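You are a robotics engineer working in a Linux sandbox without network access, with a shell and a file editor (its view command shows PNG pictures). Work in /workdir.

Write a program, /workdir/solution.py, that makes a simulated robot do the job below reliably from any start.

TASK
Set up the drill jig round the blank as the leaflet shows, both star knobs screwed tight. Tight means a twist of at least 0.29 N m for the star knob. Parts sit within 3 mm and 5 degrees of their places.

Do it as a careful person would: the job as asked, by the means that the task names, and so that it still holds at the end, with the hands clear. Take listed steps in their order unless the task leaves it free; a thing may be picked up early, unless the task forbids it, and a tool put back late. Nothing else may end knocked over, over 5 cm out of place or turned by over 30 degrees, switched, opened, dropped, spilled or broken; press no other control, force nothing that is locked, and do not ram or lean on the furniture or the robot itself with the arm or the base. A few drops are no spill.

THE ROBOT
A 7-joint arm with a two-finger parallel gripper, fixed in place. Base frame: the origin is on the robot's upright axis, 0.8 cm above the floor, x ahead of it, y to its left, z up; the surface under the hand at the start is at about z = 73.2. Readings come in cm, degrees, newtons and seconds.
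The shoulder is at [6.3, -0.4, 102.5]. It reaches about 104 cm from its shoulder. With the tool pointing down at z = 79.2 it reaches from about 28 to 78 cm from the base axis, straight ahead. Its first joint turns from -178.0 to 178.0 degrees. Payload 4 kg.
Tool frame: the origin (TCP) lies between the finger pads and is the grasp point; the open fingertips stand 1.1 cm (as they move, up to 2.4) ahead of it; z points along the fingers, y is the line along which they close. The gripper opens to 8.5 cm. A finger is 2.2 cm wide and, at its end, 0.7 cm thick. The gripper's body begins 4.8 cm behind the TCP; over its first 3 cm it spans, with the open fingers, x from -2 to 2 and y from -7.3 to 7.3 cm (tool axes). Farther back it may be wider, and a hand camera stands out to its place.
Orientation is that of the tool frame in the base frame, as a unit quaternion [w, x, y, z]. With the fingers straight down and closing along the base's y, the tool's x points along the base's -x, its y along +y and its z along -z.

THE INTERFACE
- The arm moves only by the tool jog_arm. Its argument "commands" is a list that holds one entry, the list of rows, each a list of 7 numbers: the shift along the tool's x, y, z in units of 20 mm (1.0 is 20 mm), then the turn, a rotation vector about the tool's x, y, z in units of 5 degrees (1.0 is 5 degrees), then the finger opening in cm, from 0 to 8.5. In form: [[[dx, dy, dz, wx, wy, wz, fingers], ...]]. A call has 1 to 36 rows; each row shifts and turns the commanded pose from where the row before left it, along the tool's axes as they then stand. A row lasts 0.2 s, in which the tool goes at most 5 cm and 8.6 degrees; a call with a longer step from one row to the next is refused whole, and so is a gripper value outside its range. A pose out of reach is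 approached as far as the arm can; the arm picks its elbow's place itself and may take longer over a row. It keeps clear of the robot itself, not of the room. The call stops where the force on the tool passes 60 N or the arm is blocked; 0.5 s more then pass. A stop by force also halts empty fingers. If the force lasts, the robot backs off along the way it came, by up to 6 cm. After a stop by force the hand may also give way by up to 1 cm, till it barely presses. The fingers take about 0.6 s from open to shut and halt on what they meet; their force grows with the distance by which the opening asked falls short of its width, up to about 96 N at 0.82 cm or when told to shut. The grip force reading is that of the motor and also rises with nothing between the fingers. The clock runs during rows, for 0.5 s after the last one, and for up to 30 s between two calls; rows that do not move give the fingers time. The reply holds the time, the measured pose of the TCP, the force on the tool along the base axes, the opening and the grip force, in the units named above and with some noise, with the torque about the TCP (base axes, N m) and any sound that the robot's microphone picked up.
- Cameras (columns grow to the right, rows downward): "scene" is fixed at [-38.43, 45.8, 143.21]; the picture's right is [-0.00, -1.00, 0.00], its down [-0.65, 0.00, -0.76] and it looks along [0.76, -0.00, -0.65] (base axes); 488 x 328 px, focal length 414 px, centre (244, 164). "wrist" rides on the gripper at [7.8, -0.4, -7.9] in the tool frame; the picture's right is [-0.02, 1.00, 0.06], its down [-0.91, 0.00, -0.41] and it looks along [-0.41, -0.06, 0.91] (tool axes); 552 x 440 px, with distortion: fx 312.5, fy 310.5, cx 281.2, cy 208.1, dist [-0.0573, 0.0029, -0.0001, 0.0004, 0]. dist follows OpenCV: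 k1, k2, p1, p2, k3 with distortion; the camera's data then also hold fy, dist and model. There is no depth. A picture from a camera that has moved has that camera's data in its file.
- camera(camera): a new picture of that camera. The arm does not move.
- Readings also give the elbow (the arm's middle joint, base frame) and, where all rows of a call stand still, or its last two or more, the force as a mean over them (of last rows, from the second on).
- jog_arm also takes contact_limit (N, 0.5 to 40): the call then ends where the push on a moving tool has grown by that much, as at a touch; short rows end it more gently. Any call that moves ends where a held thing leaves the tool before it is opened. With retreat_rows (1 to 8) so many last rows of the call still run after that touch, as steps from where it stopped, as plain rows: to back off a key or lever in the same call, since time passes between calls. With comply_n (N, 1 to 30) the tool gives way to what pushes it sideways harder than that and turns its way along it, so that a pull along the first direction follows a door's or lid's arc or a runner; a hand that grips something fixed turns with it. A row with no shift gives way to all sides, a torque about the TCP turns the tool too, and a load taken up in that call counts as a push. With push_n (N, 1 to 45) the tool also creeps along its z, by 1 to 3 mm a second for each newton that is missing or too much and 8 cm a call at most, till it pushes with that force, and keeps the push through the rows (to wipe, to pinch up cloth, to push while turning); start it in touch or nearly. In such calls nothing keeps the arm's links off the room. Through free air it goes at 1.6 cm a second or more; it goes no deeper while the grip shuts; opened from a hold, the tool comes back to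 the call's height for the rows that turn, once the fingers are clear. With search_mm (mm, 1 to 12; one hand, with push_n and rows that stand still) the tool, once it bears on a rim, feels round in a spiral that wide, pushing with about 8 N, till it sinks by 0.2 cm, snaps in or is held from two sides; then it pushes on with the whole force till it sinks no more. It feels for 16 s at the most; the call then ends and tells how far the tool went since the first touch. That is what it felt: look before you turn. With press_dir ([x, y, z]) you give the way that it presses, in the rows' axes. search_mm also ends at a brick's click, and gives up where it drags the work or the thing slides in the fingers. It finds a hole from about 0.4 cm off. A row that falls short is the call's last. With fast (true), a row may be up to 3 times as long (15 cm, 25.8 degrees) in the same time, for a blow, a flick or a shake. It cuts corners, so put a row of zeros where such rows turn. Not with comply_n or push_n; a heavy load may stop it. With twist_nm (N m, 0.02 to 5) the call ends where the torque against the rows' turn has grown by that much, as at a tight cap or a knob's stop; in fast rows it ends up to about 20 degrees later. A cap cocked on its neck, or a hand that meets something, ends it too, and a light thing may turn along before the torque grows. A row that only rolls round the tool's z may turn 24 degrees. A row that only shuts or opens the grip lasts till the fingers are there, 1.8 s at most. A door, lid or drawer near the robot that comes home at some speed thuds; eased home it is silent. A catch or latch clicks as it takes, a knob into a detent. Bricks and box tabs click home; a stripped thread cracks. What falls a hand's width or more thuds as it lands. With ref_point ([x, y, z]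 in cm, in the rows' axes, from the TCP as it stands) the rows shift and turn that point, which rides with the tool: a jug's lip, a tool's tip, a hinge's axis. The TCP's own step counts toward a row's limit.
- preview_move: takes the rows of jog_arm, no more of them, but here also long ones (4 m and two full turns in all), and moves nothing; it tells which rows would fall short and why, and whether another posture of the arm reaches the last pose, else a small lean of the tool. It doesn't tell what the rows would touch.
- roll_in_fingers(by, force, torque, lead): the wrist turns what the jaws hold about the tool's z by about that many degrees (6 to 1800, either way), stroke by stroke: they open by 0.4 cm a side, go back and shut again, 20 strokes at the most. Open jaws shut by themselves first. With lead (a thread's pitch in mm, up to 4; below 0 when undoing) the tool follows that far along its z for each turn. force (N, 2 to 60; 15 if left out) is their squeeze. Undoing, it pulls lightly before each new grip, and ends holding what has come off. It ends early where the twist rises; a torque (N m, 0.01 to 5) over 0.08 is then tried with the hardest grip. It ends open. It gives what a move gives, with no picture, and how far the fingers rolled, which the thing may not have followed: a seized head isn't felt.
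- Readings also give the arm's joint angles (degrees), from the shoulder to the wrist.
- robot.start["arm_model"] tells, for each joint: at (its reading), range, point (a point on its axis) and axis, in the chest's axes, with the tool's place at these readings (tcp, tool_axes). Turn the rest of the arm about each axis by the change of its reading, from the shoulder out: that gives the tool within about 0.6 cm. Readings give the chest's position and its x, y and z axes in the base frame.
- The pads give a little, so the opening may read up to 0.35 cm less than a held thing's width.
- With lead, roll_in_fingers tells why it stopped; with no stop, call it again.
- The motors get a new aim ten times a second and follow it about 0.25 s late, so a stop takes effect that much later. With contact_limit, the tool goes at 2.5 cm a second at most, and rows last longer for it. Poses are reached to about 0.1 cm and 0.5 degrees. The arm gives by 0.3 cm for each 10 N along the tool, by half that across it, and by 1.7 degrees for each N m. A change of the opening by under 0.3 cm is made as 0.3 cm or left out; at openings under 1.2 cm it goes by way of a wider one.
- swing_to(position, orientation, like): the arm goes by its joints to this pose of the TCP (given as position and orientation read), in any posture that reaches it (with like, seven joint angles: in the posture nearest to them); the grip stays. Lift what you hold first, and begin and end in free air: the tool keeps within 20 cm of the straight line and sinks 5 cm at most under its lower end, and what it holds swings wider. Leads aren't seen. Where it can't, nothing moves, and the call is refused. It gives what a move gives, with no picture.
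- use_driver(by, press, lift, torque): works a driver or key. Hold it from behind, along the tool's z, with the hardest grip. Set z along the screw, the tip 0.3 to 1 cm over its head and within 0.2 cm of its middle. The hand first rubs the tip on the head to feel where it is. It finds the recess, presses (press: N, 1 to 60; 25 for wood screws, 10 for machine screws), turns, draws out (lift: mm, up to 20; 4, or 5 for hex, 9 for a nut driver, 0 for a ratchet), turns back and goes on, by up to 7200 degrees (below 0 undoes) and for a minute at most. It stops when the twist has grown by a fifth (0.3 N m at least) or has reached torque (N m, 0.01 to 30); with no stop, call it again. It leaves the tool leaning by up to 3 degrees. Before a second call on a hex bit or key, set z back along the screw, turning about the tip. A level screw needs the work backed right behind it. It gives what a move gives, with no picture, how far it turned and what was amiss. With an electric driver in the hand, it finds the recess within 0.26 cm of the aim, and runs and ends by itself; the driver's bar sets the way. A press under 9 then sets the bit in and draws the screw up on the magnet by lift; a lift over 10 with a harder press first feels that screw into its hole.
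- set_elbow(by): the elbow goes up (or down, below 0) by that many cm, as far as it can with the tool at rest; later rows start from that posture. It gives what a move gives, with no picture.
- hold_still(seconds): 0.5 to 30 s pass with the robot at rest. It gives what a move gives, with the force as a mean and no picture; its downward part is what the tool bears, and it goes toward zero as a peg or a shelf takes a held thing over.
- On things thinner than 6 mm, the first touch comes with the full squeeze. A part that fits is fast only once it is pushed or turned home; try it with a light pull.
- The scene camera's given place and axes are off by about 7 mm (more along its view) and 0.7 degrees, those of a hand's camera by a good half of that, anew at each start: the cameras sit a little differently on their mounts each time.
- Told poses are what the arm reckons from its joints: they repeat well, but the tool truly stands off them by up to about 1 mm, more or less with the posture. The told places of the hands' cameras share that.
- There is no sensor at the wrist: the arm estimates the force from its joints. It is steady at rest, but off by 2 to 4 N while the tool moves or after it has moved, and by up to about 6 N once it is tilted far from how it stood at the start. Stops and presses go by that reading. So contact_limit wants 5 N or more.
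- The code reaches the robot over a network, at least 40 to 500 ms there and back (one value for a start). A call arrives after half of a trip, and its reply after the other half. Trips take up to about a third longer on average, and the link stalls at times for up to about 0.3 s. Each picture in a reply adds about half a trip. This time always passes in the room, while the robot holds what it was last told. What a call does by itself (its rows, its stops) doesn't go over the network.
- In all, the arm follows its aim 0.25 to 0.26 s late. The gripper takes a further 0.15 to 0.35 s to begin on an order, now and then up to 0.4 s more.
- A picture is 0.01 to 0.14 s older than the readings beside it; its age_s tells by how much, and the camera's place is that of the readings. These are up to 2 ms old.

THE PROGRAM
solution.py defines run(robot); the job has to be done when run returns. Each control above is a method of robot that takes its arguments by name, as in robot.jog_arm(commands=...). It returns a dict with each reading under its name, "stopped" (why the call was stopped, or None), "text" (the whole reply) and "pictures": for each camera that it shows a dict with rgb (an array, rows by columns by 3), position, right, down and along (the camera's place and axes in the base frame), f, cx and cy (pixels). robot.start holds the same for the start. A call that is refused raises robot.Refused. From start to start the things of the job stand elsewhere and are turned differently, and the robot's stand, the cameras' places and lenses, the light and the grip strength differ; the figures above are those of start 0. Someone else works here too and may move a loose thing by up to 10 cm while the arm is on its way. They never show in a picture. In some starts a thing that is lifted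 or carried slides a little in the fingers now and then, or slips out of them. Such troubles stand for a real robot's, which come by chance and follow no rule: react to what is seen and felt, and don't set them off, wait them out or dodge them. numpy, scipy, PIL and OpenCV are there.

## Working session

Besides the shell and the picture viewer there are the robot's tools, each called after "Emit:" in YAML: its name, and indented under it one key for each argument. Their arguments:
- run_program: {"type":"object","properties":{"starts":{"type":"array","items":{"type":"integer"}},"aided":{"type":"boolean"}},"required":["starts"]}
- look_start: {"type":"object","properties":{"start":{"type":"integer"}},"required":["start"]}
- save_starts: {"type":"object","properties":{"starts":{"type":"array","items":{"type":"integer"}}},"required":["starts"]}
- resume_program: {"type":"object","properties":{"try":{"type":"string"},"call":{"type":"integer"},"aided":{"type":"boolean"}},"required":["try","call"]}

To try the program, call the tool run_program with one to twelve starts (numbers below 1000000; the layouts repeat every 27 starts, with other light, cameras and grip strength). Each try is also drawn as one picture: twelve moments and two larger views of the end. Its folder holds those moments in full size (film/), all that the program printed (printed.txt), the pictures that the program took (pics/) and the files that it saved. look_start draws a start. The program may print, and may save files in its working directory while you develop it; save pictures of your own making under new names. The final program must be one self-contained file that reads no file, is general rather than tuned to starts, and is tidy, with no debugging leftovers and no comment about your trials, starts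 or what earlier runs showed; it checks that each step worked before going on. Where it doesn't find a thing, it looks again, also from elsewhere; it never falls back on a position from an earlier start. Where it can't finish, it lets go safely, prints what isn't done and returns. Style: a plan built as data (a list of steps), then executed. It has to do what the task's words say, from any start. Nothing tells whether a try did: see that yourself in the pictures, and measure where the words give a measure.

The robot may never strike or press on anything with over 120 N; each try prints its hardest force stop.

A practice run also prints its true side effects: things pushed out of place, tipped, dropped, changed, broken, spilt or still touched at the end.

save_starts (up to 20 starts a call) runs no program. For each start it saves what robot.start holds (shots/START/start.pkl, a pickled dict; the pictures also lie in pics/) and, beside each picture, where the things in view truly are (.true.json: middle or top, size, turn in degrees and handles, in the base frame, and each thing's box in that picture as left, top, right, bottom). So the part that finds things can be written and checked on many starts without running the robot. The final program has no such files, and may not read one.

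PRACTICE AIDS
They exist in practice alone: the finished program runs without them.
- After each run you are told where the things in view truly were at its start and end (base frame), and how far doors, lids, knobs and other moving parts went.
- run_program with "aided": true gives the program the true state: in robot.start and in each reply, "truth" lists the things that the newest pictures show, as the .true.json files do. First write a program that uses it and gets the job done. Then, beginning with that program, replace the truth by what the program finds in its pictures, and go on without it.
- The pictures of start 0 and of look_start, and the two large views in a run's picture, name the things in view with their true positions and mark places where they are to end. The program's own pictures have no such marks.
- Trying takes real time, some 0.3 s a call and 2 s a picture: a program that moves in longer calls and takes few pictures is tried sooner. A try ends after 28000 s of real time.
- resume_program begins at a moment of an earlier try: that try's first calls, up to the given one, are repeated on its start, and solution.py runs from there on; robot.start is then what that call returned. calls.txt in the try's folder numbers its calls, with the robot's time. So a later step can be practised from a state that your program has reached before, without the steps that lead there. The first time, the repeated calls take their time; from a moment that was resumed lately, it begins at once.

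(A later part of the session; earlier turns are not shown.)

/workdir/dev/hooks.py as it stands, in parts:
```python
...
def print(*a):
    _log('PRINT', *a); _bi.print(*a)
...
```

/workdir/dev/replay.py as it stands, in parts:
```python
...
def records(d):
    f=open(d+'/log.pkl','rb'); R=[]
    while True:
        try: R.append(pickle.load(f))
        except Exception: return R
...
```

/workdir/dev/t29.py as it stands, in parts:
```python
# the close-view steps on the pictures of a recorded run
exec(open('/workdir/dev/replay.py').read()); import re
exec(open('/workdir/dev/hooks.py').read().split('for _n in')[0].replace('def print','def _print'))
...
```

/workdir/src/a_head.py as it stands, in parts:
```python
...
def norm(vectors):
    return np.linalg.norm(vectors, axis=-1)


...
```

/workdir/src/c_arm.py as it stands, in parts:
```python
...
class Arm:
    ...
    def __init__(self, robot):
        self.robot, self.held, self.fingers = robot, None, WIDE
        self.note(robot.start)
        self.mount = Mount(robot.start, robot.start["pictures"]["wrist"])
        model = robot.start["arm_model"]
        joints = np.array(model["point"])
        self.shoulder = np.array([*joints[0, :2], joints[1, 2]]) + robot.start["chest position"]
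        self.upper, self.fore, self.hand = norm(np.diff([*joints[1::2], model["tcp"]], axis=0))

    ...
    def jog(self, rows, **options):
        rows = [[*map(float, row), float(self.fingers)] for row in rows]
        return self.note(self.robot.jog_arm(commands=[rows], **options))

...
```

Emit:
run_program:
  starts: [4,13,14,18,8,24,5,16,22,26,11,23]
  aided: true

```text
start 4: the program ran to its end; ended at 811 s after 307 calls; force stops 0; side effects: dj pin1 on the floor; picture: runs/012_start4/film.png
truly, at the start (base frame, cm): jig base middle [56.3, 22.6, 78.6], turned -79.0 degrees; locating pin middle [39.0, 28.7, 76.5], turned 47.0 degrees; rest button middle [48.9, -10.9, 76.0], turned -22.0 degrees; locating pin middle [33.2, 36.9, 76.5], turned 113.0 degrees; rest button middle [66.3, 18.7, 76.0], turned 83.0 degrees; aluminium blank middle [54.3, 0.8, 75.4], turned -97.0 degrees; bush plate middle [44.6, 17.7, 76.4], turned 88.0 degrees; gold drill bush middle [46.7, -1.7, 76.0], turned -146.0 degrees; black drill bush middle [58.8, 48.3, 76.0], turned -48.0 degrees; black drill bush middle [64.9, 25.2, 76.0], turned 37.0 degrees; gold drill bush middle [43.8, 41.8, 76.0], turned -145.0 degrees; spacer middle [61.7, 2.3, 76.3], turned 93.0 degrees; thick washer middle [56.9, 40.8, 76.4], turned -163.0 degrees; spacer middle [54.8, 54.7, 76.3], turned -102.0 degrees; thick washer middle [48.6, 38.3, 76.4], turned 10.0 degrees; star knob middle [44.5, 48.8, 76.4], turned 64.0 degrees
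truly, at the end (base frame, cm): jig base middle [56.2, 22.6, 78.6], turned -79.0 degrees; rest button middle [58.0, 23.0, 76.7], turned 35.0 degrees; locating pin middle [68.7, -2.8, 75.7], turned 19.0 degrees; rest button middle [54.5, 22.3, 76.7], turned 4.0 degrees; aluminium blank middle [54.3, 0.8, 75.4], turned -97.0 degrees; bush plate middle [44.6, 17.7, 76.4], turned 87.0 degrees; gold drill bush middle [46.7, -1.7, 76.0], turned -146.0 degrees; black drill bush middle [58.8, 48.3, 76.0], turned -48.0 degrees; black drill bush middle [64.9, 25.2, 76.0], turned 37.0 degrees; gold drill bush middle [43.8, 41.8, 76.0], turned -145.0 degrees; spacer middle [61.7, 2.3, 76.3], turned 93.0 degrees; thick washer middle [56.9, 40.8, 76.4], turned -163.0 degrees; spacer middle [54.8, 54.7, 76.3], turned -102.0 degrees; thick washer middle [48.6, 38.3, 76.4], turned 10.0 degrees; star knob middle [44.5, 48.8, 76.4], turned 64.0 degrees; star knob middle [78.5, -0.6, 76.4], turned -54.0 degrees
Picture 2 of the leaflet: the arm fell short of its goal.
Picture 2 of the leaflet: the arm fell short of its goal.
Picture 3 of the leaflet: the locating pin left the fingers.
Picture 3 of the leaflet: the arm fell short of its goal.
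Picture 3 of the leaflet: the arm fell short of its goal.
Picture 3 of the leaflet: the arm fell short of its goal.
Picture 3 of the leaflet: the arm fell short of its goal.
Picture 3 of the leaflet: the arm fell short of its goal.
Stopped. Not fitted: locating pin, locating pin, blank, spacer, spacer, bush plate, gold bush, gold bush, black bush, black bush, washer, washer, star knob, star knob

start 13: the program ran to its end; ended at 758 s after 305 calls; force stops 0; side effects: none; picture: runs/012_start13/film.png
truly, at the start (base frame, cm): jig base middle [59.1, 16.6, 77.9], turned -73.0 degrees; locating pin middle [48.3, 39.6, 75.9], turned 166.0 degrees; rest button middle [54.0, 29.7, 75.4], turned 4.0 degrees; locating pin middle [35.5, 38.6, 75.9], turned 156.0 degrees; rest button middle [56.4, 0.1, 75.4], turned 55.0 degrees; aluminium blank middle [61.2, -9.6, 74.8], turned 95.0 degrees; bush plate middle [45.7, 6.3, 75.9], turned 104.0 degrees; gold drill bush middle [48.2, 28.1, 75.4], turned 139.0 degrees; black drill bush middle [53.1, 40.0, 75.4], turned 173.0 degrees; black drill bush middle [68.6, -15.1, 75.4], turned -15.0 degrees; gold drill bush middle [67.6, 17.6, 75.4], turned -18.0 degrees; spacer middle [66.3, 23.9, 75.7], turned 158.0 degrees; thick washer middle [71.1, 46.9, 75.9], turned -169.0 degrees; spacer middle [59.2, 38.5, 75.7], turned 93.0 degrees; thick washer middle [62.8, 44.8, 75.9], turned 21.0 degrees; star knob middle [50.2, -12.1, 75.8], turned 94.0 degrees
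truly, at the end (base frame, cm): jig base middle [59.1, 16.6, 77.9], turned -73.0 degrees; locating pin middle [60.8, 11.1, 76.6], turned 47.0 degrees; rest button middle [57.5, 16.1, 76.1], turned -82.0 degrees; locating pin middle [57.5, 22.0, 76.6], turned -36.0 degrees; rest button middle [60.8, 17.1, 76.1], turned 73.0 degrees; aluminium blank middle [61.2, -9.6, 74.8], turned 95.0 degrees; bush plate middle [45.7, 6.3, 75.9], turned 104.0 degrees; gold drill bush middle [48.2, 28.1, 75.4], turned 139.0 degrees; black drill bush middle [53.1, 40.0, 75.4], turned 173.0 degrees; black drill bush middle [68.6, -15.1, 75.4], turned -15.0 degrees; gold drill bush middle [67.6, 17.6, 75.4], turned -18.0 degrees; spacer middle [66.3, 23.9, 75.7], turned 158.0 degrees; thick washer middle [71.1, 46.9, 75.9], turned -169.0 degrees; spacer middle [59.2, 38.5, 75.7], turned 93.0 degrees; thick washer middle [62.8, 44.8, 75.9], turned 21.0 degrees; star knob middle [50.2, -12.1, 75.8], turned 94.0 degrees
Picture 2 of the leaflet: the arm fell short of its goal.
Picture 3 of the leaflet: the arm fell short of its goal.
Picture 3 of the leaflet: the arm fell short of its goal.
Picture 3 of the leaflet: the arm fell short of its goal.
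Picture 3 of the leaflet: the arm fell short of its goal.
Picture 3 of the leaflet: the arm fell short of its goal.
Picture 3 of the leaflet: the arm fell short of its goal.
Picture 3 of the leaflet: the arm fell short of its goal.
Stopped. Not fitted: locating pin, blank, spacer, spacer, bush plate, gold bush, gold bush, black bush, black bush, washer, washer, star knob, star knob

start 14: the program ran to its end; ended at 761 s after 275 calls; force stops 0; side effects: none; picture: runs/012_start14/film.png
truly, at the start (base frame, cm): jig base middle [36.4, 63.3, 77.5], turned -44.0 degrees; locating pin middle [21.9, 64.5, 75.6], turned 9.0 degrees; rest button middle [42.0, 43.8, 75.1], turned 91.0 degrees; locating pin middle [36.1, 36.6, 75.6], turned 163.0 degrees; rest button middle [23.6, 74.4, 75.1], turned 56.0 degrees; aluminium blank middle [14.0, 76.6, 74.6], turned -28.0 degrees; bush plate middle [27.8, 46.4, 75.8], turned 141.0 degrees; gold drill bush middle [52.3, 30.7, 75.1], turned 151.0 degrees; black drill bush middle [45.2, 35.3, 75.1], turned 62.0 degrees; black drill bush middle [11.8, 65.3, 75.1], turned -161.0 degrees; gold drill bush middle [16.3, 87.0, 75.1], turned -43.0 degrees; spacer middle [38.0, 46.5, 75.5], turned -32.0 degrees; thick washer middle [47.9, 41.6, 75.7], turned -31.0 degrees; spacer middle [57.2, 51.6, 75.5], turned -173.0 degrees; thick washer middle [54.9, 36.6, 75.7], turned 134.0 degrees; star knob middle [7.5, 70.1, 75.5], turned 88.0 degrees
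truly, at the end (base frame, cm): jig base middle [36.7, 62.9, 77.5], turned -44.0 degrees; locating pin middle [40.6, 59.1, 76.7], turned 54.0 degrees; rest button middle [37.8, 64.1, 75.8], turned 107.0 degrees; locating pin middle [36.1, 36.6, 75.6], turned 163.0 degrees; rest button middle [35.5, 61.8, 75.8], turned 48.0 degrees; aluminium blank middle [14.0, 76.6, 74.6], turned -28.0 degrees; bush plate middle [27.8, 46.4, 75.8], turned 141.0 degrees; gold drill bush middle [52.3, 30.7, 75.1], turned 151.0 degrees; black drill bush middle [45.2, 35.3, 75.1], turned 62.0 degrees; black drill bush middle [11.8, 65.3, 75.1], turned -161.0 degrees; gold drill bush middle [16.3, 87.0, 75.1], turned -43.0 degrees; spacer middle [38.0, 46.5, 75.5], turned -32.0 degrees; thick washer middle [47.9, 41.6, 75.7], turned -31.0 degrees; spacer middle [57.2, 51.6, 75.5], turned -173.0 degrees; thick washer middle [54.9, 36.6, 75.7], turned 134.0 degrees; star knob middle [7.5, 70.1, 75.5], turned 88.0 degrees
Picture 2 of the leaflet: the arm fell short of its goal.
Picture 2 of the leaflet: the arm fell short of its goal.
Picture 3 of the leaflet: the arm fell short of its goal.
Picture 3 of the leaflet: there is no free spot for the locating pin.
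Picture 3 of the leaflet: there is no free spot for the locating pin.
Picture 3 of the leaflet: there is no free spot for the locating pin.
Picture 3 of the leaflet: there is no free spot for the locating pin.
Picture 3 of the leaflet: there is no free spot for the locating pin.
Stopped. Not fitted: locating pin, locating pin, blank, spacer, spacer, bush plate, gold bush, gold bush, black bush, black bush, washer, washer, star knob, star knob

start 18: the program ran to its end; ended at 857 s after 321 calls; force stops 0; side effects: none; picture: runs/012_start18/film.png
truly, at the start (base frame, cm): jig base middle [43.5, 42.3, 78.0], turned -62.0 degrees; locating pin middle [17.1, 46.1, 75.9], turned 86.0 degrees; rest button middle [37.2, 58.3, 75.4], turned 68.0 degrees; locating pin middle [60.6, 29.9, 75.9], turned -53.0 degrees; rest button middle [45.6, 10.2, 75.4], turned -90.0 degrees; aluminium blank middle [27.9, 65.0, 74.8], turned -50.0 degrees; bush plate middle [27.5, 35.9, 75.8], turned 125.0 degrees; gold drill bush middle [38.6, 68.9, 75.4], turned 11.0 degrees; black drill bush middle [49.3, 48.8, 75.4], turned -166.0 degrees; black drill bush middle [27.0, 47.0, 75.4], turned 68.0 degrees; gold drill bush middle [30.1, 43.4, 75.4], turned 42.0 degrees; spacer middle [35.4, 38.7, 75.7], turned -60.0 degrees; thick washer middle [47.3, 19.1, 76.0], turned -22.0 degrees; spacer middle [21.2, 60.5, 75.7], turned 82.0 degrees; thick washer middle [53.9, 13.5, 76.0], turned -27.0 degrees; star knob middle [62.2, 21.7, 75.8], turned 21.0 degrees
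truly, at the end (base frame, cm): jig base middle [41.8, 41.7, 78.0], turned -53.0 degrees; locating pin middle [42.5, 14.5, 75.1], turned 13.0 degrees; rest button middle [40.3, 40.6, 76.1], turned 69.0 degrees; locating pin middle [45.4, 37.0, 76.6], turned 29.0 degrees; rest button middle [43.2, 42.8, 76.1], turned -37.0 degrees; aluminium blank middle [27.9, 65.0, 74.8], turned -50.0 degrees; bush plate middle [27.5, 35.9, 75.8], turned 125.0 degrees; gold drill bush middle [38.6, 68.9, 75.4], turned 11.0 degrees; black drill bush middle [49.3, 48.8, 75.4], turned -166.0 degrees; black drill bush middle [27.0, 47.0, 75.4], turned 68.0 degrees; gold drill bush middle [30.1, 43.4, 75.4], turned 42.0 degrees; spacer middle [35.4, 38.7, 75.7], turned -60.0 degrees; thick washer middle [47.3, 19.1, 76.0], turned -22.0 degrees; spacer middle [21.2, 60.5, 75.7], turned 82.0 degrees; thick washer middle [53.9, 13.5, 76.0], turned -27.0 degrees; star knob middle [62.2, 21.7, 75.8], turned 21.0 degrees
Picture 2 of the leaflet: the arm fell short of its goal.
Picture 2 of the leaflet: the arm fell short of its goal.
Picture 3 of the leaflet: the arm fell short of its goal.
Picture 3 of the leaflet: the arm fell short of its goal.
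Picture 3 of the leaflet: the arm fell short of its goal.
Picture 3 of the leaflet: the arm fell short of its goal.
Picture 3 of the leaflet: the arm fell short of its goal.
Picture 3 of the leaflet: the arm fell short of its goal.
Picture 3 of the leaflet: the arm fell short of its goal.
Stopped. Not fitted: locating pin, blank, spacer, spacer, bush plate, gold bush, gold bush, black bush, black bush, washer, washer, star knob, star knob

start 8: the program ran to its end; ended at 1043 s after 393 calls; force stops 0; side effects: none; picture: runs/012_start8/film.png
truly, at the start (base frame, cm): jig base middle [47.1, 42.1, 78.4], turned -38.0 degrees; locating pin middle [23.6, 37.3, 76.2], turned 53.0 degrees; rest button middle [32.5, 67.6, 75.7], turned 143.0 degrees; locating pin middle [45.3, 29.6, 76.2], turned -134.0 degrees; rest button middle [20.6, 42.0, 75.7], turned 161.0 degrees; aluminium blank middle [29.3, 56.9, 75.1], turned -57.0 degrees; bush plate middle [35.4, 30.9, 76.1], turned 119.0 degrees; gold drill bush middle [56.4, 29.7, 75.7], turned 85.0 degrees; black drill bush middle [48.4, 51.1, 75.7], turned -148.0 degrees; black drill bush middle [23.3, 53.7, 75.7], turned 133.0 degrees; gold drill bush middle [28.8, 47.1, 75.7], turned -132.0 degrees; spacer middle [51.9, 14.0, 76.1], turned 27.0 degrees; thick washer middle [55.7, 20.0, 76.3], turned -61.0 degrees; spacer middle [48.4, 23.8, 76.1], turned -138.0 degrees; thick washer middle [59.3, 13.1, 76.3], turned 142.0 degrees; star knob middle [42.9, 69.7, 76.2], turned -129.0 degrees
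truly, at the end (base frame, cm): jig base middle [47.1, 42.1, 78.4], turned -38.0 degrees; aluminium blank middle [47.0, 42.1, 78.4], turned 142.0 degrees; bush plate middle [47.1, 42.1, 80.2], turned -38.0 degrees; black drill bush middle [48.4, 51.1, 75.7], turned -148.0 degrees; black drill bush middle [23.3, 53.7, 75.7], turned 133.0 degrees; gold drill bush middle [49.2, 27.0, 75.7], turned -154.0 degrees; spacer middle [39.5, 48.1, 78.0], turned 141.0 degrees; thick washer middle [55.7, 20.0, 76.3], turned -61.0 degrees; thick washer middle [59.3, 13.1, 76.3], turned 142.0 degrees; star knob middle [42.9, 69.7, 76.2], turned -129.0 degrees; star knob middle [43.6, 17.2, 76.2], turned 14.0 degrees; pin rail middle [18.7, 50.8, 75.2], turned -49.0 degrees; plate rest middle [34.9, 33.1, 75.0], turned -49.0 degrees; drill jig leaflet middle [63.7, 54.9, 87.3], turned -47.0 degrees
Picture 2 of the leaflet: the arm fell short of its goal.
Picture 2 of the leaflet: the arm fell short of its goal.
Picture 3 of the leaflet: the arm fell short of its goal.
Picture 3 of the leaflet: the arm fell short of its goal.
Picture 7 of the leaflet: the arm fell short of its goal.
Picture 7 of the leaflet: the gold bush does not go in.
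Picture 7 of the leaflet: the arm fell short of its goal.
Picture 7 of the leaflet: the arm fell short of its goal.
Picture 7 of the leaflet: the arm fell short of its goal.
Picture 7 of the leaflet: the arm fell short of its goal.
Stopped. Not fitted: gold bush, gold bush, black bush, black bush, washer, washer, star knob, star knob

start 24: the program ran to its end; ended at 1711 s after 573 calls; force stops 0; side effects: none; picture: runs/012_start24/film.png
truly, at the start (base frame, cm): jig base middle [57.5, 32.7, 77.7], turned -70.0 degrees; locating pin middle [71.2, 5.5, 75.7], turned -47.0 degrees; rest button middle [45.5, 45.0, 75.3], turned -105.0 degrees; locating pin middle [45.9, 39.3, 75.7], turned 99.0 degrees; rest button middle [45.8, 61.2, 75.3], turned -62.0 degrees; aluminium blank middle [53.8, 52.1, 74.7], turned -43.0 degrees; bush plate middle [43.4, 26.5, 75.9], turned 100.0 degrees; gold drill bush middle [67.4, 63.0, 75.3], turned -152.0 degrees; black drill bush middle [39.2, 38.3, 75.3], turned -157.0 degrees; black drill bush middle [35.0, 48.6, 75.3], turned -14.0 degrees; gold drill bush middle [84.0, 11.1, 75.3], turned -46.0 degrees; spacer middle [64.5, 14.7, 75.6], turned -154.0 degrees; thick washer middle [54.7, 10.6, 75.8], turned 97.0 degrees; spacer middle [47.1, 50.8, 75.6], turned 30.0 degrees; thick washer middle [57.5, 2.8, 75.8], turned -84.0 degrees; star knob middle [50.5, 2.0, 75.7], turned 154.0 degrees
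truly, at the end (base frame, cm): jig base middle [57.6, 33.4, 77.7], turned -69.0 degrees; locating pin middle [59.6, 28.3, 76.4], turned 149.0 degrees; rest button middle [59.2, 34.0, 75.9], turned -85.0 degrees; aluminium blank middle [57.6, 33.4, 77.7], turned -69.0 degrees; bush plate middle [43.4, 26.5, 75.9], turned 100.0 degrees; gold drill bush middle [67.4, 63.0, 75.3], turned -152.0 degrees; black drill bush middle [62.5, 20.0, 75.3], turned -173.0 degrees; black drill bush middle [35.0, 48.6, 75.3], turned -14.0 degrees; gold drill bush middle [84.0, 11.1, 75.3], turned -46.0 degrees; spacer middle [60.8, 25.3, 77.3], turned -67.0 degrees; thick washer middle [54.7, 10.6, 75.8], turned 97.0 degrees; spacer middle [67.5, 15.8, 75.6], turned -61.0 degrees; thick washer middle [57.5, 2.8, 75.8], turned -84.0 degrees; star knob middle [50.5, 2.0, 75.7], turned 154.0 degrees; star knob middle [43.6, 55.5, 75.7], turned 68.0 degrees; washer pegs middle [56.1, 6.7, 75.0], turned -70.0 degrees
Picture 2 of the leaflet: the arm fell short of its goal.
Picture 2 of the leaflet: the arm fell short of its goal.
Picture 3 of the leaflet: the arm fell short of its goal.
Picture 3 of the leaflet: the arm fell short of its goal.
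Picture 5 of the leaflet: the arm fell short of its goal.
Picture 5 of the leaflet: the fingers missed the spacer.
Picture 5 of the leaflet: the spacer does not go in.
Picture 5 of the leaflet: the arm fell short of its goal.
Picture 5 of the leaflet: the spacer does not go in.
Picture 5 of the leaflet: the spacer does not go in.
Stopped. Not fitted: spacer, spacer, bush plate, gold bush, gold bush, black bush, black bush, washer, washer, star knob, star knob

start 5: the program ran to its end; ended at 1075 s after 394 calls; force stops 0; side effects: none; picture: runs/012_start5/film.png
truly, at the start (base frame, cm): jig base middle [40.8, 50.1, 77.6], turned -35.0 degrees; locating pin middle [31.8, 64.9, 75.6], turned 142.0 degrees; rest button middle [18.6, 58.7, 75.1], turned 162.0 degrees; locating pin middle [22.3, 60.6, 75.6], turned 135.0 degrees; rest button middle [26.6, 54.9, 75.1], turned 71.0 degrees; aluminium blank middle [22.3, 69.8, 74.6], turned -29.0 degrees; bush plate middle [27.3, 39.1, 75.6], turned 140.0 degrees; gold drill bush middle [36.5, 82.2, 75.1], turned -18.0 degrees; black drill bush middle [18.5, 64.3, 75.1], turned -139.0 degrees; black drill bush middle [60.2, 37.9, 75.1], turned 77.0 degrees; gold drill bush middle [38.6, 42.3, 75.1], turned 89.0 degrees; spacer middle [31.5, 47.6, 75.5], turned -35.0 degrees; thick washer middle [47.3, 35.6, 75.8], turned 145.0 degrees; spacer middle [45.7, 21.3, 75.5], turned -168.0 degrees; thick washer middle [54.7, 32.1, 75.8], turned -35.0 degrees; star knob middle [41.5, 37.5, 75.6], turned -49.0 degrees
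truly, at the end (base frame, cm): jig base middle [40.8, 50.1, 77.6], turned -35.0 degrees; aluminium blank middle [40.9, 50.2, 77.6], turned 145.0 degrees; bush plate middle [27.3, 39.1, 75.6], turned 140.0 degrees; gold drill bush middle [36.5, 82.2, 75.1], turned -18.0 degrees; black drill bush middle [18.5, 64.3, 75.1], turned -139.0 degrees; black drill bush middle [60.2, 37.9, 75.1], turned 77.0 degrees; gold drill bush middle [38.6, 42.3, 75.1], turned 89.0 degrees; spacer middle [48.3, 45.0, 77.3], turned -131.0 degrees; thick washer middle [47.3, 35.6, 75.8], turned 145.0 degrees; spacer middle [33.3, 55.3, 77.3], turned -54.0 degrees; thick washer middle [54.7, 32.1, 75.8], turned -35.0 degrees; star knob middle [41.5, 37.5, 75.6], turned -49.0 degrees; star knob middle [71.4, 38.7, 75.6], turned -24.0 degrees; washer pegs middle [51.0, 33.8, 74.9], turned -25.0 degrees; drill jig leaflet middle [54.9, 63.4, 86.8], turned -44.0 degrees
Picture 2 of the leaflet: the arm fell short of its goal.
Picture 2 of the leaflet: the arm fell short of its goal.
Picture 3 of the leaflet: the arm fell short of its goal.
Picture 3 of the leaflet: the arm fell short of its goal.
Picture 5 of the leaflet: the arm fell short of its goal.
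Picture 5 of the leaflet: no spacer is in sight.
Picture 5 of the leaflet: the arm fell short of its goal.
Picture 5 of the leaflet: the arm fell short of its goal.
Picture 5 of the leaflet: the arm fell short of its goal.
Picture 5 of the leaflet: the arm fell short of its goal.
Stopped. Not fitted: spacer, bush plate, gold bush, gold bush, black bush, black bush, washer, washer, star knob, star knob

start 16: the program ran to its end; ended at 1169 s after 453 calls; force stops 0; side effects: none; picture: runs/012_start16/film.png
truly, at the start (base frame, cm): jig base middle [39.7, 57.6, 77.5], turned -38.0 degrees; locating pin middle [1.0, 63.5, 75.4], turned 24.0 degrees; rest button middle [30.6, 54.2, 74.9], turned 130.0 degrees; locating pin middle [26.2, 43.0, 75.4], turned -127.0 degrees; rest button middle [52.9, 48.4, 74.9], turned 168.0 degrees; aluminium blank middle [47.7, 35.0, 74.4], turned 167.0 degrees; bush plate middle [29.5, 46.8, 75.4], turned 146.0 degrees; gold drill bush middle [14.8, 71.7, 74.9], turned -93.0 degrees; black drill bush middle [43.5, 43.5, 74.9], turned 129.0 degrees; black drill bush middle [18.8, 49.9, 74.9], turned -57.0 degrees; gold drill bush middle [71.4, 50.2, 74.9], turned -62.0 degrees; spacer middle [23.8, 73.2, 75.3], turned -116.0 degrees; thick washer middle [21.6, 60.6, 75.4], turned 54.0 degrees; spacer middle [34.7, 52.2, 75.3], turned -89.0 degrees; thick washer middle [26.6, 67.4, 75.4], turned -125.0 degrees; star knob middle [23.3, 86.4, 75.4], turned 52.0 degrees
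truly, at the end (base frame, cm): jig base middle [39.7, 57.6, 77.5], turned -38.0 degrees; aluminium blank middle [39.7, 57.6, 77.4], turned -38.0 degrees; bush plate middle [29.5, 46.8, 75.4], turned 146.0 degrees; gold drill bush middle [14.8, 71.7, 74.9], turned -93.0 degrees; black drill bush middle [18.8, 49.9, 74.9], turned -57.0 degrees; gold drill bush middle [71.4, 50.2, 74.9], turned -62.0 degrees; spacer middle [32.5, 63.3, 77.1], turned -51.0 degrees; thick washer middle [21.6, 60.6, 75.4], turned 54.0 degrees; thick washer middle [26.6, 67.4, 75.4], turned -125.0 degrees; star knob middle [23.3, 86.4, 75.4], turned 52.0 degrees; star knob middle [57.5, 41.0, 75.4], turned 162.0 degrees; drill jig leaflet middle [49.4, 73.0, 86.6], turned -44.0 degrees
Picture 2 of the leaflet: the rest button is not where it was.
Picture 2 of the leaflet: the arm fell short of its goal.
Picture 2 of the leaflet: the arm fell short of its goal.
Picture 3 of the leaflet: the arm fell short of its goal.
Picture 3 of the leaflet: the arm fell short of its goal.
Picture 5 of the leaflet: the arm fell short of its goal.
Picture 5 of the leaflet: the arm fell short of its goal.
Picture 5 of the leaflet: the arm fell short of its goal.
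Picture 5 of the leaflet: the arm fell short of its goal.
Picture 5 of the leaflet: the arm fell short of its goal.
Picture 5 of the leaflet: the arm fell short of its goal.
Stopped. Not fitted: spacer, bush plate, gold bush, gold bush, black bush, black bush, washer, washer, star knob, star knob

start 22: the program ran to its end; ended at 825 s after 297 calls; force stops 0; side effects: none; picture: runs/012_start22/film.png
truly, at the start (base frame, cm): jig base middle [47.0, 50.8, 77.4], turned 121.0 degrees; locating pin middle [16.3, 66.4, 75.5], turned -75.0 degrees; rest button middle [59.4, 33.9, 75.0], turned 82.0 degrees; locating pin middle [23.3, 48.7, 75.5], turned -149.0 degrees; rest button middle [44.8, 37.5, 75.0], turned -76.0 degrees; aluminium blank middle [27.8, 75.3, 74.4], turned -46.0 degrees; bush plate middle [37.0, 33.4, 75.6], turned -54.0 degrees; gold drill bush middle [27.3, 58.4, 75.0], turned -17.0 degrees; black drill bush middle [21.0, 60.7, 75.0], turned -10.0 degrees; black drill bush middle [47.9, 24.7, 75.0], turned 129.0 degrees; gold drill bush middle [37.3, 66.7, 75.0], turned 46.0 degrees; spacer middle [21.5, 65.7, 75.3], turned -143.0 degrees; thick washer middle [50.4, 28.7, 75.6], turned -40.0 degrees; spacer middle [70.5, 37.9, 75.3], turned -58.0 degrees; thick washer middle [57.5, 25.5, 75.6], turned 169.0 degrees; star knob middle [28.5, 48.4, 75.4], turned -30.0 degrees
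truly, at the end (base frame, cm): jig base middle [42.7, 50.8, 77.4], turned 88.0 degrees; locating pin middle [16.3, 66.4, 75.5], turned -75.0 degrees; rest button middle [44.4, 50.7, 75.7], turned 66.0 degrees; locating pin middle [38.3, 46.5, 76.5], turned 32.0 degrees; rest button middle [41.1, 50.8, 75.7], turned -115.0 degrees; aluminium blank middle [27.8, 75.3, 74.4], turned -46.0 degrees; bush plate middle [36.9, 33.3, 75.6], turned -54.0 degrees; gold drill bush middle [27.3, 58.4, 75.0], turned -17.0 degrees; black drill bush middle [21.0, 60.7, 75.0], turned -10.0 degrees; black drill bush middle [47.9, 24.7, 75.0], turned 129.0 degrees; gold drill bush middle [37.3, 66.7, 75.0], turned 46.0 degrees; spacer middle [21.5, 65.7, 75.3], turned -143.0 degrees; thick washer middle [50.1, 28.4, 75.6], turned -38.0 degrees; spacer middle [70.5, 37.9, 75.3], turned -58.0 degrees; thick washer middle [57.3, 25.4, 75.6], turned 171.0 degrees; star knob middle [28.5, 48.4, 75.4], turned -30.0 degrees
Picture 2 of the leaflet: the arm fell short of its goal.
Picture 2 of the leaflet: the arm fell short of its goal.
Picture 3 of the leaflet: the arm fell short of its goal.
Picture 3 of the leaflet: the arm fell short of its goal.
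Picture 3 of the leaflet: the arm fell short of its goal.
Picture 3 of the leaflet: the arm fell short of its goal.
Picture 3 of the leaflet: the locating pin is not where it was.
Picture 3 of the leaflet: the arm fell short of its goal.
Stopped. Not fitted: locating pin, locating pin, blank, spacer, spacer, bush plate, gold bush, gold bush, black bush, black bush, washer, washer, star knob, star knob

start 26: the program ran to its end; ended at 1246 s after 494 calls; force stops 0; side effects: none; picture: runs/012_start26/film.png
truly, at the start (base frame, cm): jig base middle [57.8, 30.2, 78.6], turned -37.0 degrees; locating pin middle [50.1, 10.4, 76.6], turned -10.0 degrees; rest button middle [57.6, 10.2, 76.1], turned 12.0 degrees; locating pin middle [80.8, 17.7, 76.6], turned 95.0 degrees; rest button middle [38.1, 51.2, 76.1], turned -148.0 degrees; aluminium blank middle [52.6, 67.3, 75.6], turned 21.0 degrees; bush plate middle [40.2, 28.2, 76.6], turned 140.0 degrees; gold drill bush middle [54.8, 20.9, 76.1], turned 22.0 degrees; black drill bush middle [41.3, 42.5, 76.1], turned -71.0 degrees; black drill bush middle [41.3, 58.7, 76.1], turned -45.0 degrees; gold drill bush middle [41.8, 48.0, 76.1], turned -139.0 degrees; spacer middle [57.7, 2.1, 76.4], turned 57.0 degrees; thick washer middle [68.9, 17.7, 76.8], turned -58.0 degrees; spacer middle [51.8, 53.4, 76.4], turned 32.0 degrees; thick washer middle [71.6, 10.1, 76.8], turned -98.0 degrees; star knob middle [48.7, 45.5, 76.5], turned -4.0 degrees
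truly, at the end (base frame, cm): jig base middle [55.4, 29.2, 78.6], turned -49.0 degrees; locating pin middle [50.8, 14.4, 75.9], turned 62.0 degrees; rest button middle [54.1, 28.1, 76.8], turned 23.0 degrees; locating pin middle [59.1, 25.1, 77.3], turned 7.0 degrees; aluminium blank middle [52.6, 67.3, 75.6], turned 21.0 degrees; bush plate middle [40.2, 28.2, 76.6], turned 140.0 degrees; gold drill bush middle [54.8, 20.9, 76.1], turned 22.0 degrees; black drill bush middle [41.3, 42.5, 76.1], turned -71.0 degrees; black drill bush middle [41.3, 58.7, 76.1], turned -45.0 degrees; gold drill bush middle [41.8, 48.0, 76.1], turned -139.0 degrees; spacer middle [57.7, 2.1, 76.4], turned 57.0 degrees; thick washer middle [68.9, 17.7, 76.8], turned -58.0 degrees; thick washer middle [71.6, 10.1, 76.8], turned -98.0 degrees; star knob middle [33.4, 55.8, 76.5], turned 68.0 degrees; plate rest middle [42.4, 28.0, 75.5], turned -55.0 degrees; washer pegs middle [70.3, 13.9, 76.0], turned -70.0 degrees
Picture 2 of the leaflet: the arm fell short of its goal.
Picture 2 of the leaflet: the arm fell short of its goal.
Picture 3 of the leaflet: the arm fell short of its goal.
Picture 3 of the leaflet: the arm fell short of its goal.
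Picture 3 of the leaflet: the jig is not where it was.
Picture 3 of the leaflet: the arm fell short of its goal.
Picture 3 of the leaflet: the arm fell short of its goal.
Picture 3 of the leaflet: the arm fell short of its goal.
Picture 3 of the leaflet: the arm fell short of its goal.
Picture 3 of the leaflet: the arm fell short of its goal.
Picture 3 of the leaflet: the arm fell short of its goal.
Picture 3 of the leaflet: the arm fell short of its goal.
Stopped. Not fitted: locating pin, blank, spacer, spacer, bush plate, gold bush, gold bush, black bush, black bush, washer, washer, star knob, star knob

start 11: the program ran to its end; ended at 829 s after 316 calls; force stops 0; side effects: none; picture: runs/012_start11/film.png
truly, at the start (base frame, cm): jig base middle [60.0, 19.7, 76.9], turned -92.0 degrees; locating pin middle [58.3, 48.7, 74.8], turned -94.0 degrees; rest button middle [38.4, -3.4, 74.3], turned 161.0 degrees; locating pin middle [46.0, 34.4, 74.8], turned 132.0 degrees; rest button middle [54.3, 43.1, 74.3], turned 61.0 degrees; aluminium blank middle [69.9, 40.6, 73.7], turned 68.0 degrees; bush plate middle [44.2, 20.2, 74.7], turned 87.0 degrees; gold drill bush middle [77.3, 44.2, 74.3], turned 94.0 degrees; black drill bush middle [61.0, 36.8, 74.3], turned -131.0 degrees; black drill bush middle [63.2, 46.2, 74.3], turned -13.0 degrees; gold drill bush middle [59.0, 0.1, 74.3], turned -59.0 degrees; spacer middle [53.5, 37.9, 74.7], turned 86.0 degrees; thick washer middle [46.8, -0.3, 74.8], turned 88.0 degrees; spacer middle [54.5, -6.2, 74.7], turned -108.0 degrees; thick washer middle [44.5, -8.5, 74.8], turned 68.0 degrees; star knob middle [74.9, -10.6, 74.7], turned 20.0 degrees
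truly, at the end (base frame, cm): jig base middle [59.5, 19.6, 76.9], turned -95.0 degrees; locating pin middle [58.3, 48.7, 74.8], turned -94.0 degrees; rest button middle [61.3, 19.5, 75.0], turned -174.0 degrees; locating pin middle [62.8, -8.2, 74.0], turned 16.0 degrees; rest button middle [57.8, 19.7, 75.0], turned 83.0 degrees; aluminium blank middle [69.9, 40.6, 73.7], turned 68.0 degrees; bush plate middle [44.2, 20.2, 74.7], turned 87.0 degrees; gold drill bush middle [77.3, 44.2, 74.3], turned 94.0 degrees; black drill bush middle [61.0, 36.8, 74.3], turned -131.0 degrees; black drill bush middle [63.2, 46.2, 74.3], turned -13.0 degrees; gold drill bush middle [59.0, 0.1, 74.3], turned -59.0 degrees; spacer middle [53.5, 37.9, 74.7], turned 86.0 degrees; thick washer middle [46.8, -0.3, 74.8], turned 88.0 degrees; spacer middle [54.5, -6.2, 74.7], turned -108.0 degrees; thick washer middle [44.5, -8.5, 74.8], turned 68.0 degrees; star knob middle [74.9, -10.6, 74.7], turned 20.0 degrees
Picture 2 of the leaflet: the arm fell short of its goal.
Picture 2 of the leaflet: the arm fell short of its goal.
Picture 3 of the leaflet: the arm fell short of its goal.
Picture 3 of the leaflet: the arm fell short of its goal.
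Picture 3 of the leaflet: the arm fell short of its goal.
Picture 3 of the leaflet: the arm fell short of its goal.
Picture 3 of the leaflet: the arm fell short of its goal.
Picture 3 of the leaflet: the arm fell short of its goal.
Stopped. Not fitted: locating pin, locating pin, blank, spacer, spacer, bush plate, gold bush, gold bush, black bush, black bush, washer, washer, star knob, star knob

start 23: the program ran to its end; ended at 703 s after 275 calls; force stops 0; side effects: none; picture: runs/012_start23/film.png
truly, at the start (base frame, cm): jig base middle [43.2, 48.6, 78.2], turned -54.0 degrees; locating pin middle [36.1, 42.5, 76.2], turned 168.0 degrees; rest button middle [48.4, 19.9, 75.7], turned -19.0 degrees; locating pin middle [24.1, 73.6, 76.2], turned 166.0 degrees; rest button middle [19.1, 70.3, 75.7], turned 26.0 degrees; aluminium blank middle [30.5, 73.1, 75.1], turned -63.0 degrees; bush plate middle [33.9, 33.2, 76.1], turned 125.0 degrees; gold drill bush middle [28.3, 65.4, 75.7], turned 178.0 degrees; black drill bush middle [58.9, 37.9, 75.7], turned 113.0 degrees; black drill bush middle [22.2, 45.2, 75.7], turned -22.0 degrees; gold drill bush middle [43.5, 61.5, 75.7], turned -59.0 degrees; spacer middle [25.2, 60.0, 76.0], turned -153.0 degrees; thick washer middle [54.9, 29.8, 76.3], turned 122.0 degrees; spacer middle [28.2, 52.2, 76.0], turned 126.0 degrees; thick washer middle [57.1, 21.8, 76.3], turned 84.0 degrees; star knob middle [54.6, 46.9, 76.1], turned 127.0 degrees
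truly, at the end (base frame, cm): jig base middle [43.2, 48.6, 78.2], turned -54.0 degrees; locating pin middle [46.1, 20.1, 75.4], turned -150.0 degrees; rest button middle [41.8, 47.6, 76.4], turned 2.0 degrees; locating pin middle [24.1, 73.6, 76.2], turned 166.0 degrees; aluminium blank middle [30.5, 73.1, 75.1], turned -63.0 degrees; bush plate middle [33.9, 33.2, 76.1], turned 125.0 degrees; gold drill bush middle [28.3, 65.4, 75.7], turned 178.0 degrees; black drill bush middle [22.2, 45.2, 75.7], turned -22.0 degrees; spacer middle [25.2, 60.0, 76.0], turned -153.0 degrees; thick washer middle [54.9, 29.8, 76.3], turned 122.0 degrees; spacer middle [28.2, 52.2, 76.0], turned 126.0 degrees; thick washer middle [57.1, 21.8, 76.3], turned 84.0 degrees; star knob middle [41.0, 36.9, 76.1], turned 134.0 degrees; washer pegs middle [56.0, 25.8, 75.5], turned -76.0 degrees; plate rest middle [33.6, 35.1, 75.0], turned -45.0 degrees; drill jig leaflet middle [60.6, 60.6, 88.2], turned -51.0 degrees
Picture 2 of the leaflet: the arm fell short of its goal.
Picture 2 of the leaflet: the arm fell short of its goal.
Picture 3 of the leaflet: the locating pin left the fingers.
Picture 3 of the leaflet: the arm fell short of its goal.
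Picture 3 of the leaflet: the arm fell short of its goal.
Picture 3 of the leaflet: the arm fell short of its goal.
Picture 3 of the leaflet: the arm fell short of its goal.
Picture 3 of the leaflet: the arm fell short of its goal.
Stopped. Not fitted: locating pin, locating pin, blank, spacer, spacer, bush plate, gold bush, gold bush, black bush, black bush, washer, washer, star knob, star knob
```

```bash
cd /workdir && cat dev/around.sh dev/short.sh; dev/around.sh 012 5 22 1 | cut -c1-230
```

```text
#!/bin/bash
# around.sh run start lines [nth PRINT]
f=/workdir/runs/$1_start$2/log.txt; n=$(grep -n PRINT $f | sed -n "${4:-1}p" | cut -d: -f1)
head -$n $f | tail -$3 | /workdir/dev/short.sh
#!/bin/bash
sed -E "s/ J\[[^]]*\]//; s/ M\[[^]]*\]//; s/jog_ //; s/; the commanded.*//; s/'//g; s/contact_limit: /cl/; s/ +/ /g; s/\. / /g; s/\.\]/]/g; s/\[ /[/g; s/ \]/]/g; s/(refind|close_on|aligned) <[^>]*>/\1/; s/view => (None )?//; s/TRUE [a-z ]* err/ERR/; s/(rest|locating|jig|star) //g" | cut -c1-170
 <knob [41.48 37.55 73.96] y97.0 t0.0 m0.73>
 <knob [71.43 38.75 73.96] y65.1 t0.0 m0.71>
attempt #0:button
pick <button [26.57 55.06 73.96] y46.4 t0.0 m0.95> #0:button
 31 t79 n17 g4.1 -> <[26.56 55.03 82.26] [124.46 -0.11 0.2]> F[0 -0 1] op4.17/0 
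 32 pic 16
 refind <button [26.67 54.96 73.96] y0.0 t0.0 m0.87> ERR [0.07 0.06 -0.04] tilt 0 yaw 71.0
 33 t81 n2 g3.1 -> <[26.62 54.88 80.19] [124.46 -0.11 0.2]> F[-1 -1 0] op3.15/0 
 34 t83 n6 g3.1 {cl12} -> <[26.61 54.98 77.77] [124.46 -0.11 0.2]> F[0 -1 -1] op3.15/0 
 35 t85 n1 g0.0 -> <[26.64 55 77.82] [124.46 0.31 -0.1]> F[1 -0 0] op1.78/57 
 close_on => None <button [-0.07 -0 3.86] y124.5 t179.7 m0.87>
insert #0:button
 36 t89 n15 g0.0 -> <[39.96 48.72 80.66] [59.75 0.1 -0.06]> F[-1 -1 0] op1.78/57 
 37 pic 17
 see_held <button [-0.08 -0.01 3.86] y124.5 t179.7 m0.67><button [39.92 48.66 76.8] y-64.7 t0.2 m0.67>ERR [0.02 -0.04 0] tilt 0 yaw 6.0
 track_<base [40.8 50.12 73.98] y145.6 t0.0 m0.84> ERR [-0 0.02 -0.02] tilt 0 yaw -35.0
 38 t90 n1 g0.0 -> <[39.81 48.76 80.43] [59.85 0.1 -0.06]> F[-0 -1 0] op1.78/56 
 39 t94 n14 g0.0 {cl8} -> <[39.84 48.73 78.54] [59.85 0.14 -0.21]> F[2 -1 1] op1.78/57 
 40 t97 n12 g0.0 {cl30} -> <[39.87 48.74 78.54] [59.75 0.4 -0.23]> F[-3 -9 26] op1.78/57 
 41 t99 n1 g2.9 -> <[39.92 48.76 78.42] [59.75 0.34 -0.33]> F[0 -3 0] op2.90/0 
 42 t101 n3 g2.9 -> <[39.85 48.72 80.98] [59.75 0.4 -0.23]> F[-1 -1 -1] op2.90/0 
PRINT Picture 2 of the leaflet: the arm fell short of its goal.
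```

```bash
cd /workdir && cat > /tmp/t.py <<'EOF'
exec(open('/workdir/dev/replay.py').read())
R=records('runs/012_start5')
for n in (39,40,41,42,43):
    k=R[n][1]; r=np.array(k['commands'][0]); print(n,len(r),2*r[:,:3].sum(0),R[n][2]['position'],R[n][2]['stopped'],'|',R[n][2]['text'][:700].replace('\n',' / ') if n in(40,) else '')
EOF
python3 /tmp/t.py; grep -A8 -m3 see_held runs/011_start7/log.txt | dev/short.sh | cut -c1-150; grep -n "def move" -A22 /tmp/src_old/c_arm.py
```

```text
39 14 [-0.  -0.   1.9] [39.84, 48.73, 78.54] None | 
40 12 [-0.   -0.01  1.61] [39.87, 48.74, 78.54] None | t: 97.3 / position: [39.87, 48.74, 78.54] / orientation: [0.0, 0.867, 0.498, 0.004] / wrist_force: [-2.8, -9.4, 25.7] / moment: [-0.17, 0.22, 0.07] / opening: 1.78 / grasp_force: 56.7 / joint angles: [58.6, 53.1, 6.7, 72.6, -6.4, 54.3, 9.0] / elbow: [23.98, 28.49, 127.72] / joints allow a turn about the tool's z of: [220.0, -200.0] / chest position: [-0.03, -0.05, 102.49] / chest axes: [[1.0, 0.0, 0.0004], [0.0, 1.0, 0.0006], [-0.0004, -0.0006, 1.0]]
41 1 [0. 0. 0.] [39.92, 48.76, 78.42] None | 
42 3 [ 0.02  0.02 -4.  ] [39.85, 48.72, 80.98] None | 
43 6 [  0.08   0.04 -10.98] [39.87, 48.77, 91.89] None | 
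 see_held <button [-0.09 -0 3.87] y48.4 t179.9 m0.78><button [55.11 39.03 76.43] y-15.4 t0.1 m0.78>ERR [-0.09 0.03 -0.07] tilt 0 yaw -179.0
 track_<base [53.51 38.66 73.84] y108.1 t0.0 m0.90> ERR [-0.09 0.06 -0.06] tilt 0 yaw -72.0
 aligned => <[55.17 39.22 78.36] [32.99 0.14 0.08]> 
 67 t129 n1 g0.0 -> <[55.11 39.29 79.93] [32.99 0.14 0.08]> F[1 1 -1] op1.77/87 
 68 t132 n14 g0.0 {cl8} -> <[55.17 39.16 78.4] [32.99 0.07 0.22]> F[-4 0 0] op1.77/87 
 69 t135 n11 g0.0 {cl30} -> <[55.16 39.16 78.37] [32.99 0.11 -0.03]> F[-11 -6 24] op1.77/86 
 70 t137 n1 g2.9 -> <[55.18 39.25 78.25] [32.99 0.14 0.08]> F[-0 0 -1] op2.89/0 
 71 t138 n3 g2.9 -> <[55.21 39.14 80.76] [32.99 0.14 0.08]> F[-1 0 -0] op2.89/0 
 72 pic 28
--
 see_held <pin [-0.18 -0 3.84] y18.1 t179.9 m0.81><pin [55.27 33.31 76.34] y74.9 t0.4 m0.81>ERR [-0.04 0.01 -0.06] tilt 1 yaw 49.0
 track_<base [53.56 38.63 73.81] y108.1 t0.0 m1.00> ERR [-0.04 0.03 -0.09] tilt 0 yaw -72.0
 aligned => <[55.23 33.62 78.33] [93 -0.33 -0.32]> 
 81 t151 n1 g0.0 -> <[55.23 33.63 79.86] [93 -0.33 -0.32]> F[-0 -0 -1] op1.72/87 
 82 t154 n13 g0.0 {cl8} -> <[55.27 33.59 78.99] [93 -0.49 -0.31]> F[1 0 -2] op1.72/87 as was asked
 83 t157 n15 g0.0 {cl40} -> <[55.27 33.6 78.45] [93 -0.49 -0.31]> F[-7 -7 25] op1.72/87 
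 84 t159 n1 g2.8 -> <[55.26 33.6 78.45] [93 -0.49 -0.31]> F[0 -0 -0] op2.89/0 
 85 t160 n3 g2.8 -> <[55.26 33.61 80.87] [93 -0.49 -0.31]> F[-0 -1 -0] op2.89/0 
 86 pic 31
--
 see_held <pin [-0.14 0 3.87] y5.7 t179.8 m0.76><pin [52.12 43.42 76.38] y102.3 t0.6 m0.76>ERR [-0.09 0.01 -0.12] tilt 1 yaw -91.0
 track_<base [53.57 38.6 73.82] y108.1 t0.0 m0.97> ERR [-0.03 -0 -0.08] tilt 0 yaw -72.0
 aligned => <[51.78 43.93 78.36] [107.98 -0.01 -0.57]> 
 95 t176 n1 g0.0 -> <[51.77 43.87 79.92] [107.98 -0.14 -0.39]> F[-0 1 -1] op1.72/86 
 96 t180 n14 g0.0 {cl8} -> <[51.8 43.93 79.01] [107.98 0.02 -0.41]> F[0 1 0] op1.72/86 as was asked
 97 t183 n15 g0.0 {cl40} -> <[51.8 43.94 78.36] [107.98 0.04 -0.25]> F[-7 -7 24] op1.72/87 
 98 t185 n1 g2.8 -> <[51.79 43.92 78.23] [107.98 0.04 -0.25]> F[0 -0 1] op2.89/0 
 99 t186 n3 g2.8 -> <[51.79 43.91 80.73] [107.98 0.04 -0.25]> F[-1 -0 0] op2.89/0 
 100 pic 34
90:    def move(self, *goals, stride=4., **options):
91-        """Go through poses; tell whether the tool got there without a touch that was allowed for."""
92-        poses = self.path(goals, stride)
93-        rows = [[*a.local(b.at) / 2, *Rotation.from_matrix(a.axes.T @ b.axes).as_rotvec(degrees=True) / 5]
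94-                for a, b in zip(poses, poses[1:])]
95-        for first in range(0, len(rows), 36):
96-            stopped = self.jog(rows[first:first + 36], **options)["stopped"]
97-            if stopped and not options:
98-                raise Trouble(f"the arm {stopped}")
99-            if stopped:
100-                return False
101-        return True
102-
103-    def push(self, force, rows, **options):
104-        """Press straight down."""
105-        return self.jog(np.zeros((rows, 6)), push_n=force, press_dir=(-UP @ self.pose.axes).tolist(), **options)
106-
107-    def grip(self, opening):
108-        self.fingers = min(opening, WIDE)
109-        self.jog(np.zeros((1, 6)))
110-
111-    def release(self):
112-        self.held = None
```

```bash
cd /workdir && cat > /tmp/t.py <<'EOF'
exec(open('/workdir/dev/replay.py').read())
for d in sorted(glob.glob('runs/012_*'))[:7]:
    R=records(d); o=[]
    for n,(name,k,r) in enumerate(R):
        if k.get('contact_limit',0)>=18:
            rows=np.array(k['commands'][0]); went=R[n-1][2]['position'][2]-r['position'][2]
            o.append('%d:%s over%.1f F%.0f'%(k['contact_limit'],'S' if r['stopped'] else '',2*norm(rows[:,:3].sum(0))-went,r['wrist_force'][2]))
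    print(d[14:],' | '.join(o))
EOF
python3 /tmp/t.py; grep -h "the commanded" runs/012_start*/log.txt | sed 's/.*op[0-9./]* //; s/ J\[.*//' | sed -E 's/[0-9.]+/N/g' | sort | uniq -c | sort -rn | head -5; grep -h "push_n" runs/006_start10/printed.txt | head -3
```

```text
11 30: over1.6 F27 | 30: over1.6 F26 | 40: over1.9 F33 | 40: over1.9 F32
13 30:S over1.6 F2 | 30: over1.6 F28 | 40: over1.6 F30 | 40: over1.6 F28 | 40: over1.6 F26
14 30: over1.6 F21 | 30: over1.6 F18 | 40: over2.0 F24
16 30: over1.6 F23 | 30: over1.6 F23 | 40: over1.6 F22 | 40: over1.6 F23 | 18:S over1.6 F0 | 18: over0.5 F7 | 18:S over1.1 F1 | 18: over0.6 F7 | 18: over1.0 F20
18 30: over1.3 F25 | 30: over1.3 F25 | 40: over1.4 F25 | 40: over1.3 F23
22 30: over1.6 F27 | 30: over1.6 F20 | 40: over2.1 F31 | 40: over1.9 F30 | 40: over1.8 F24
23 30: over1.5 F27 | 30: over1.6 F25
     76  as was asked; the commanded pose now lies on the row's line, as far along as the tool got  
     11 ank and bears again, or is held from two sides; the commanded pose is now the measured one  
      2 stopped in row N: the held thing left the tool; the commanded pose is now the measured one  
      1 he arm was blocked (hand on something outside); the commanded pose is now the measured one  
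```

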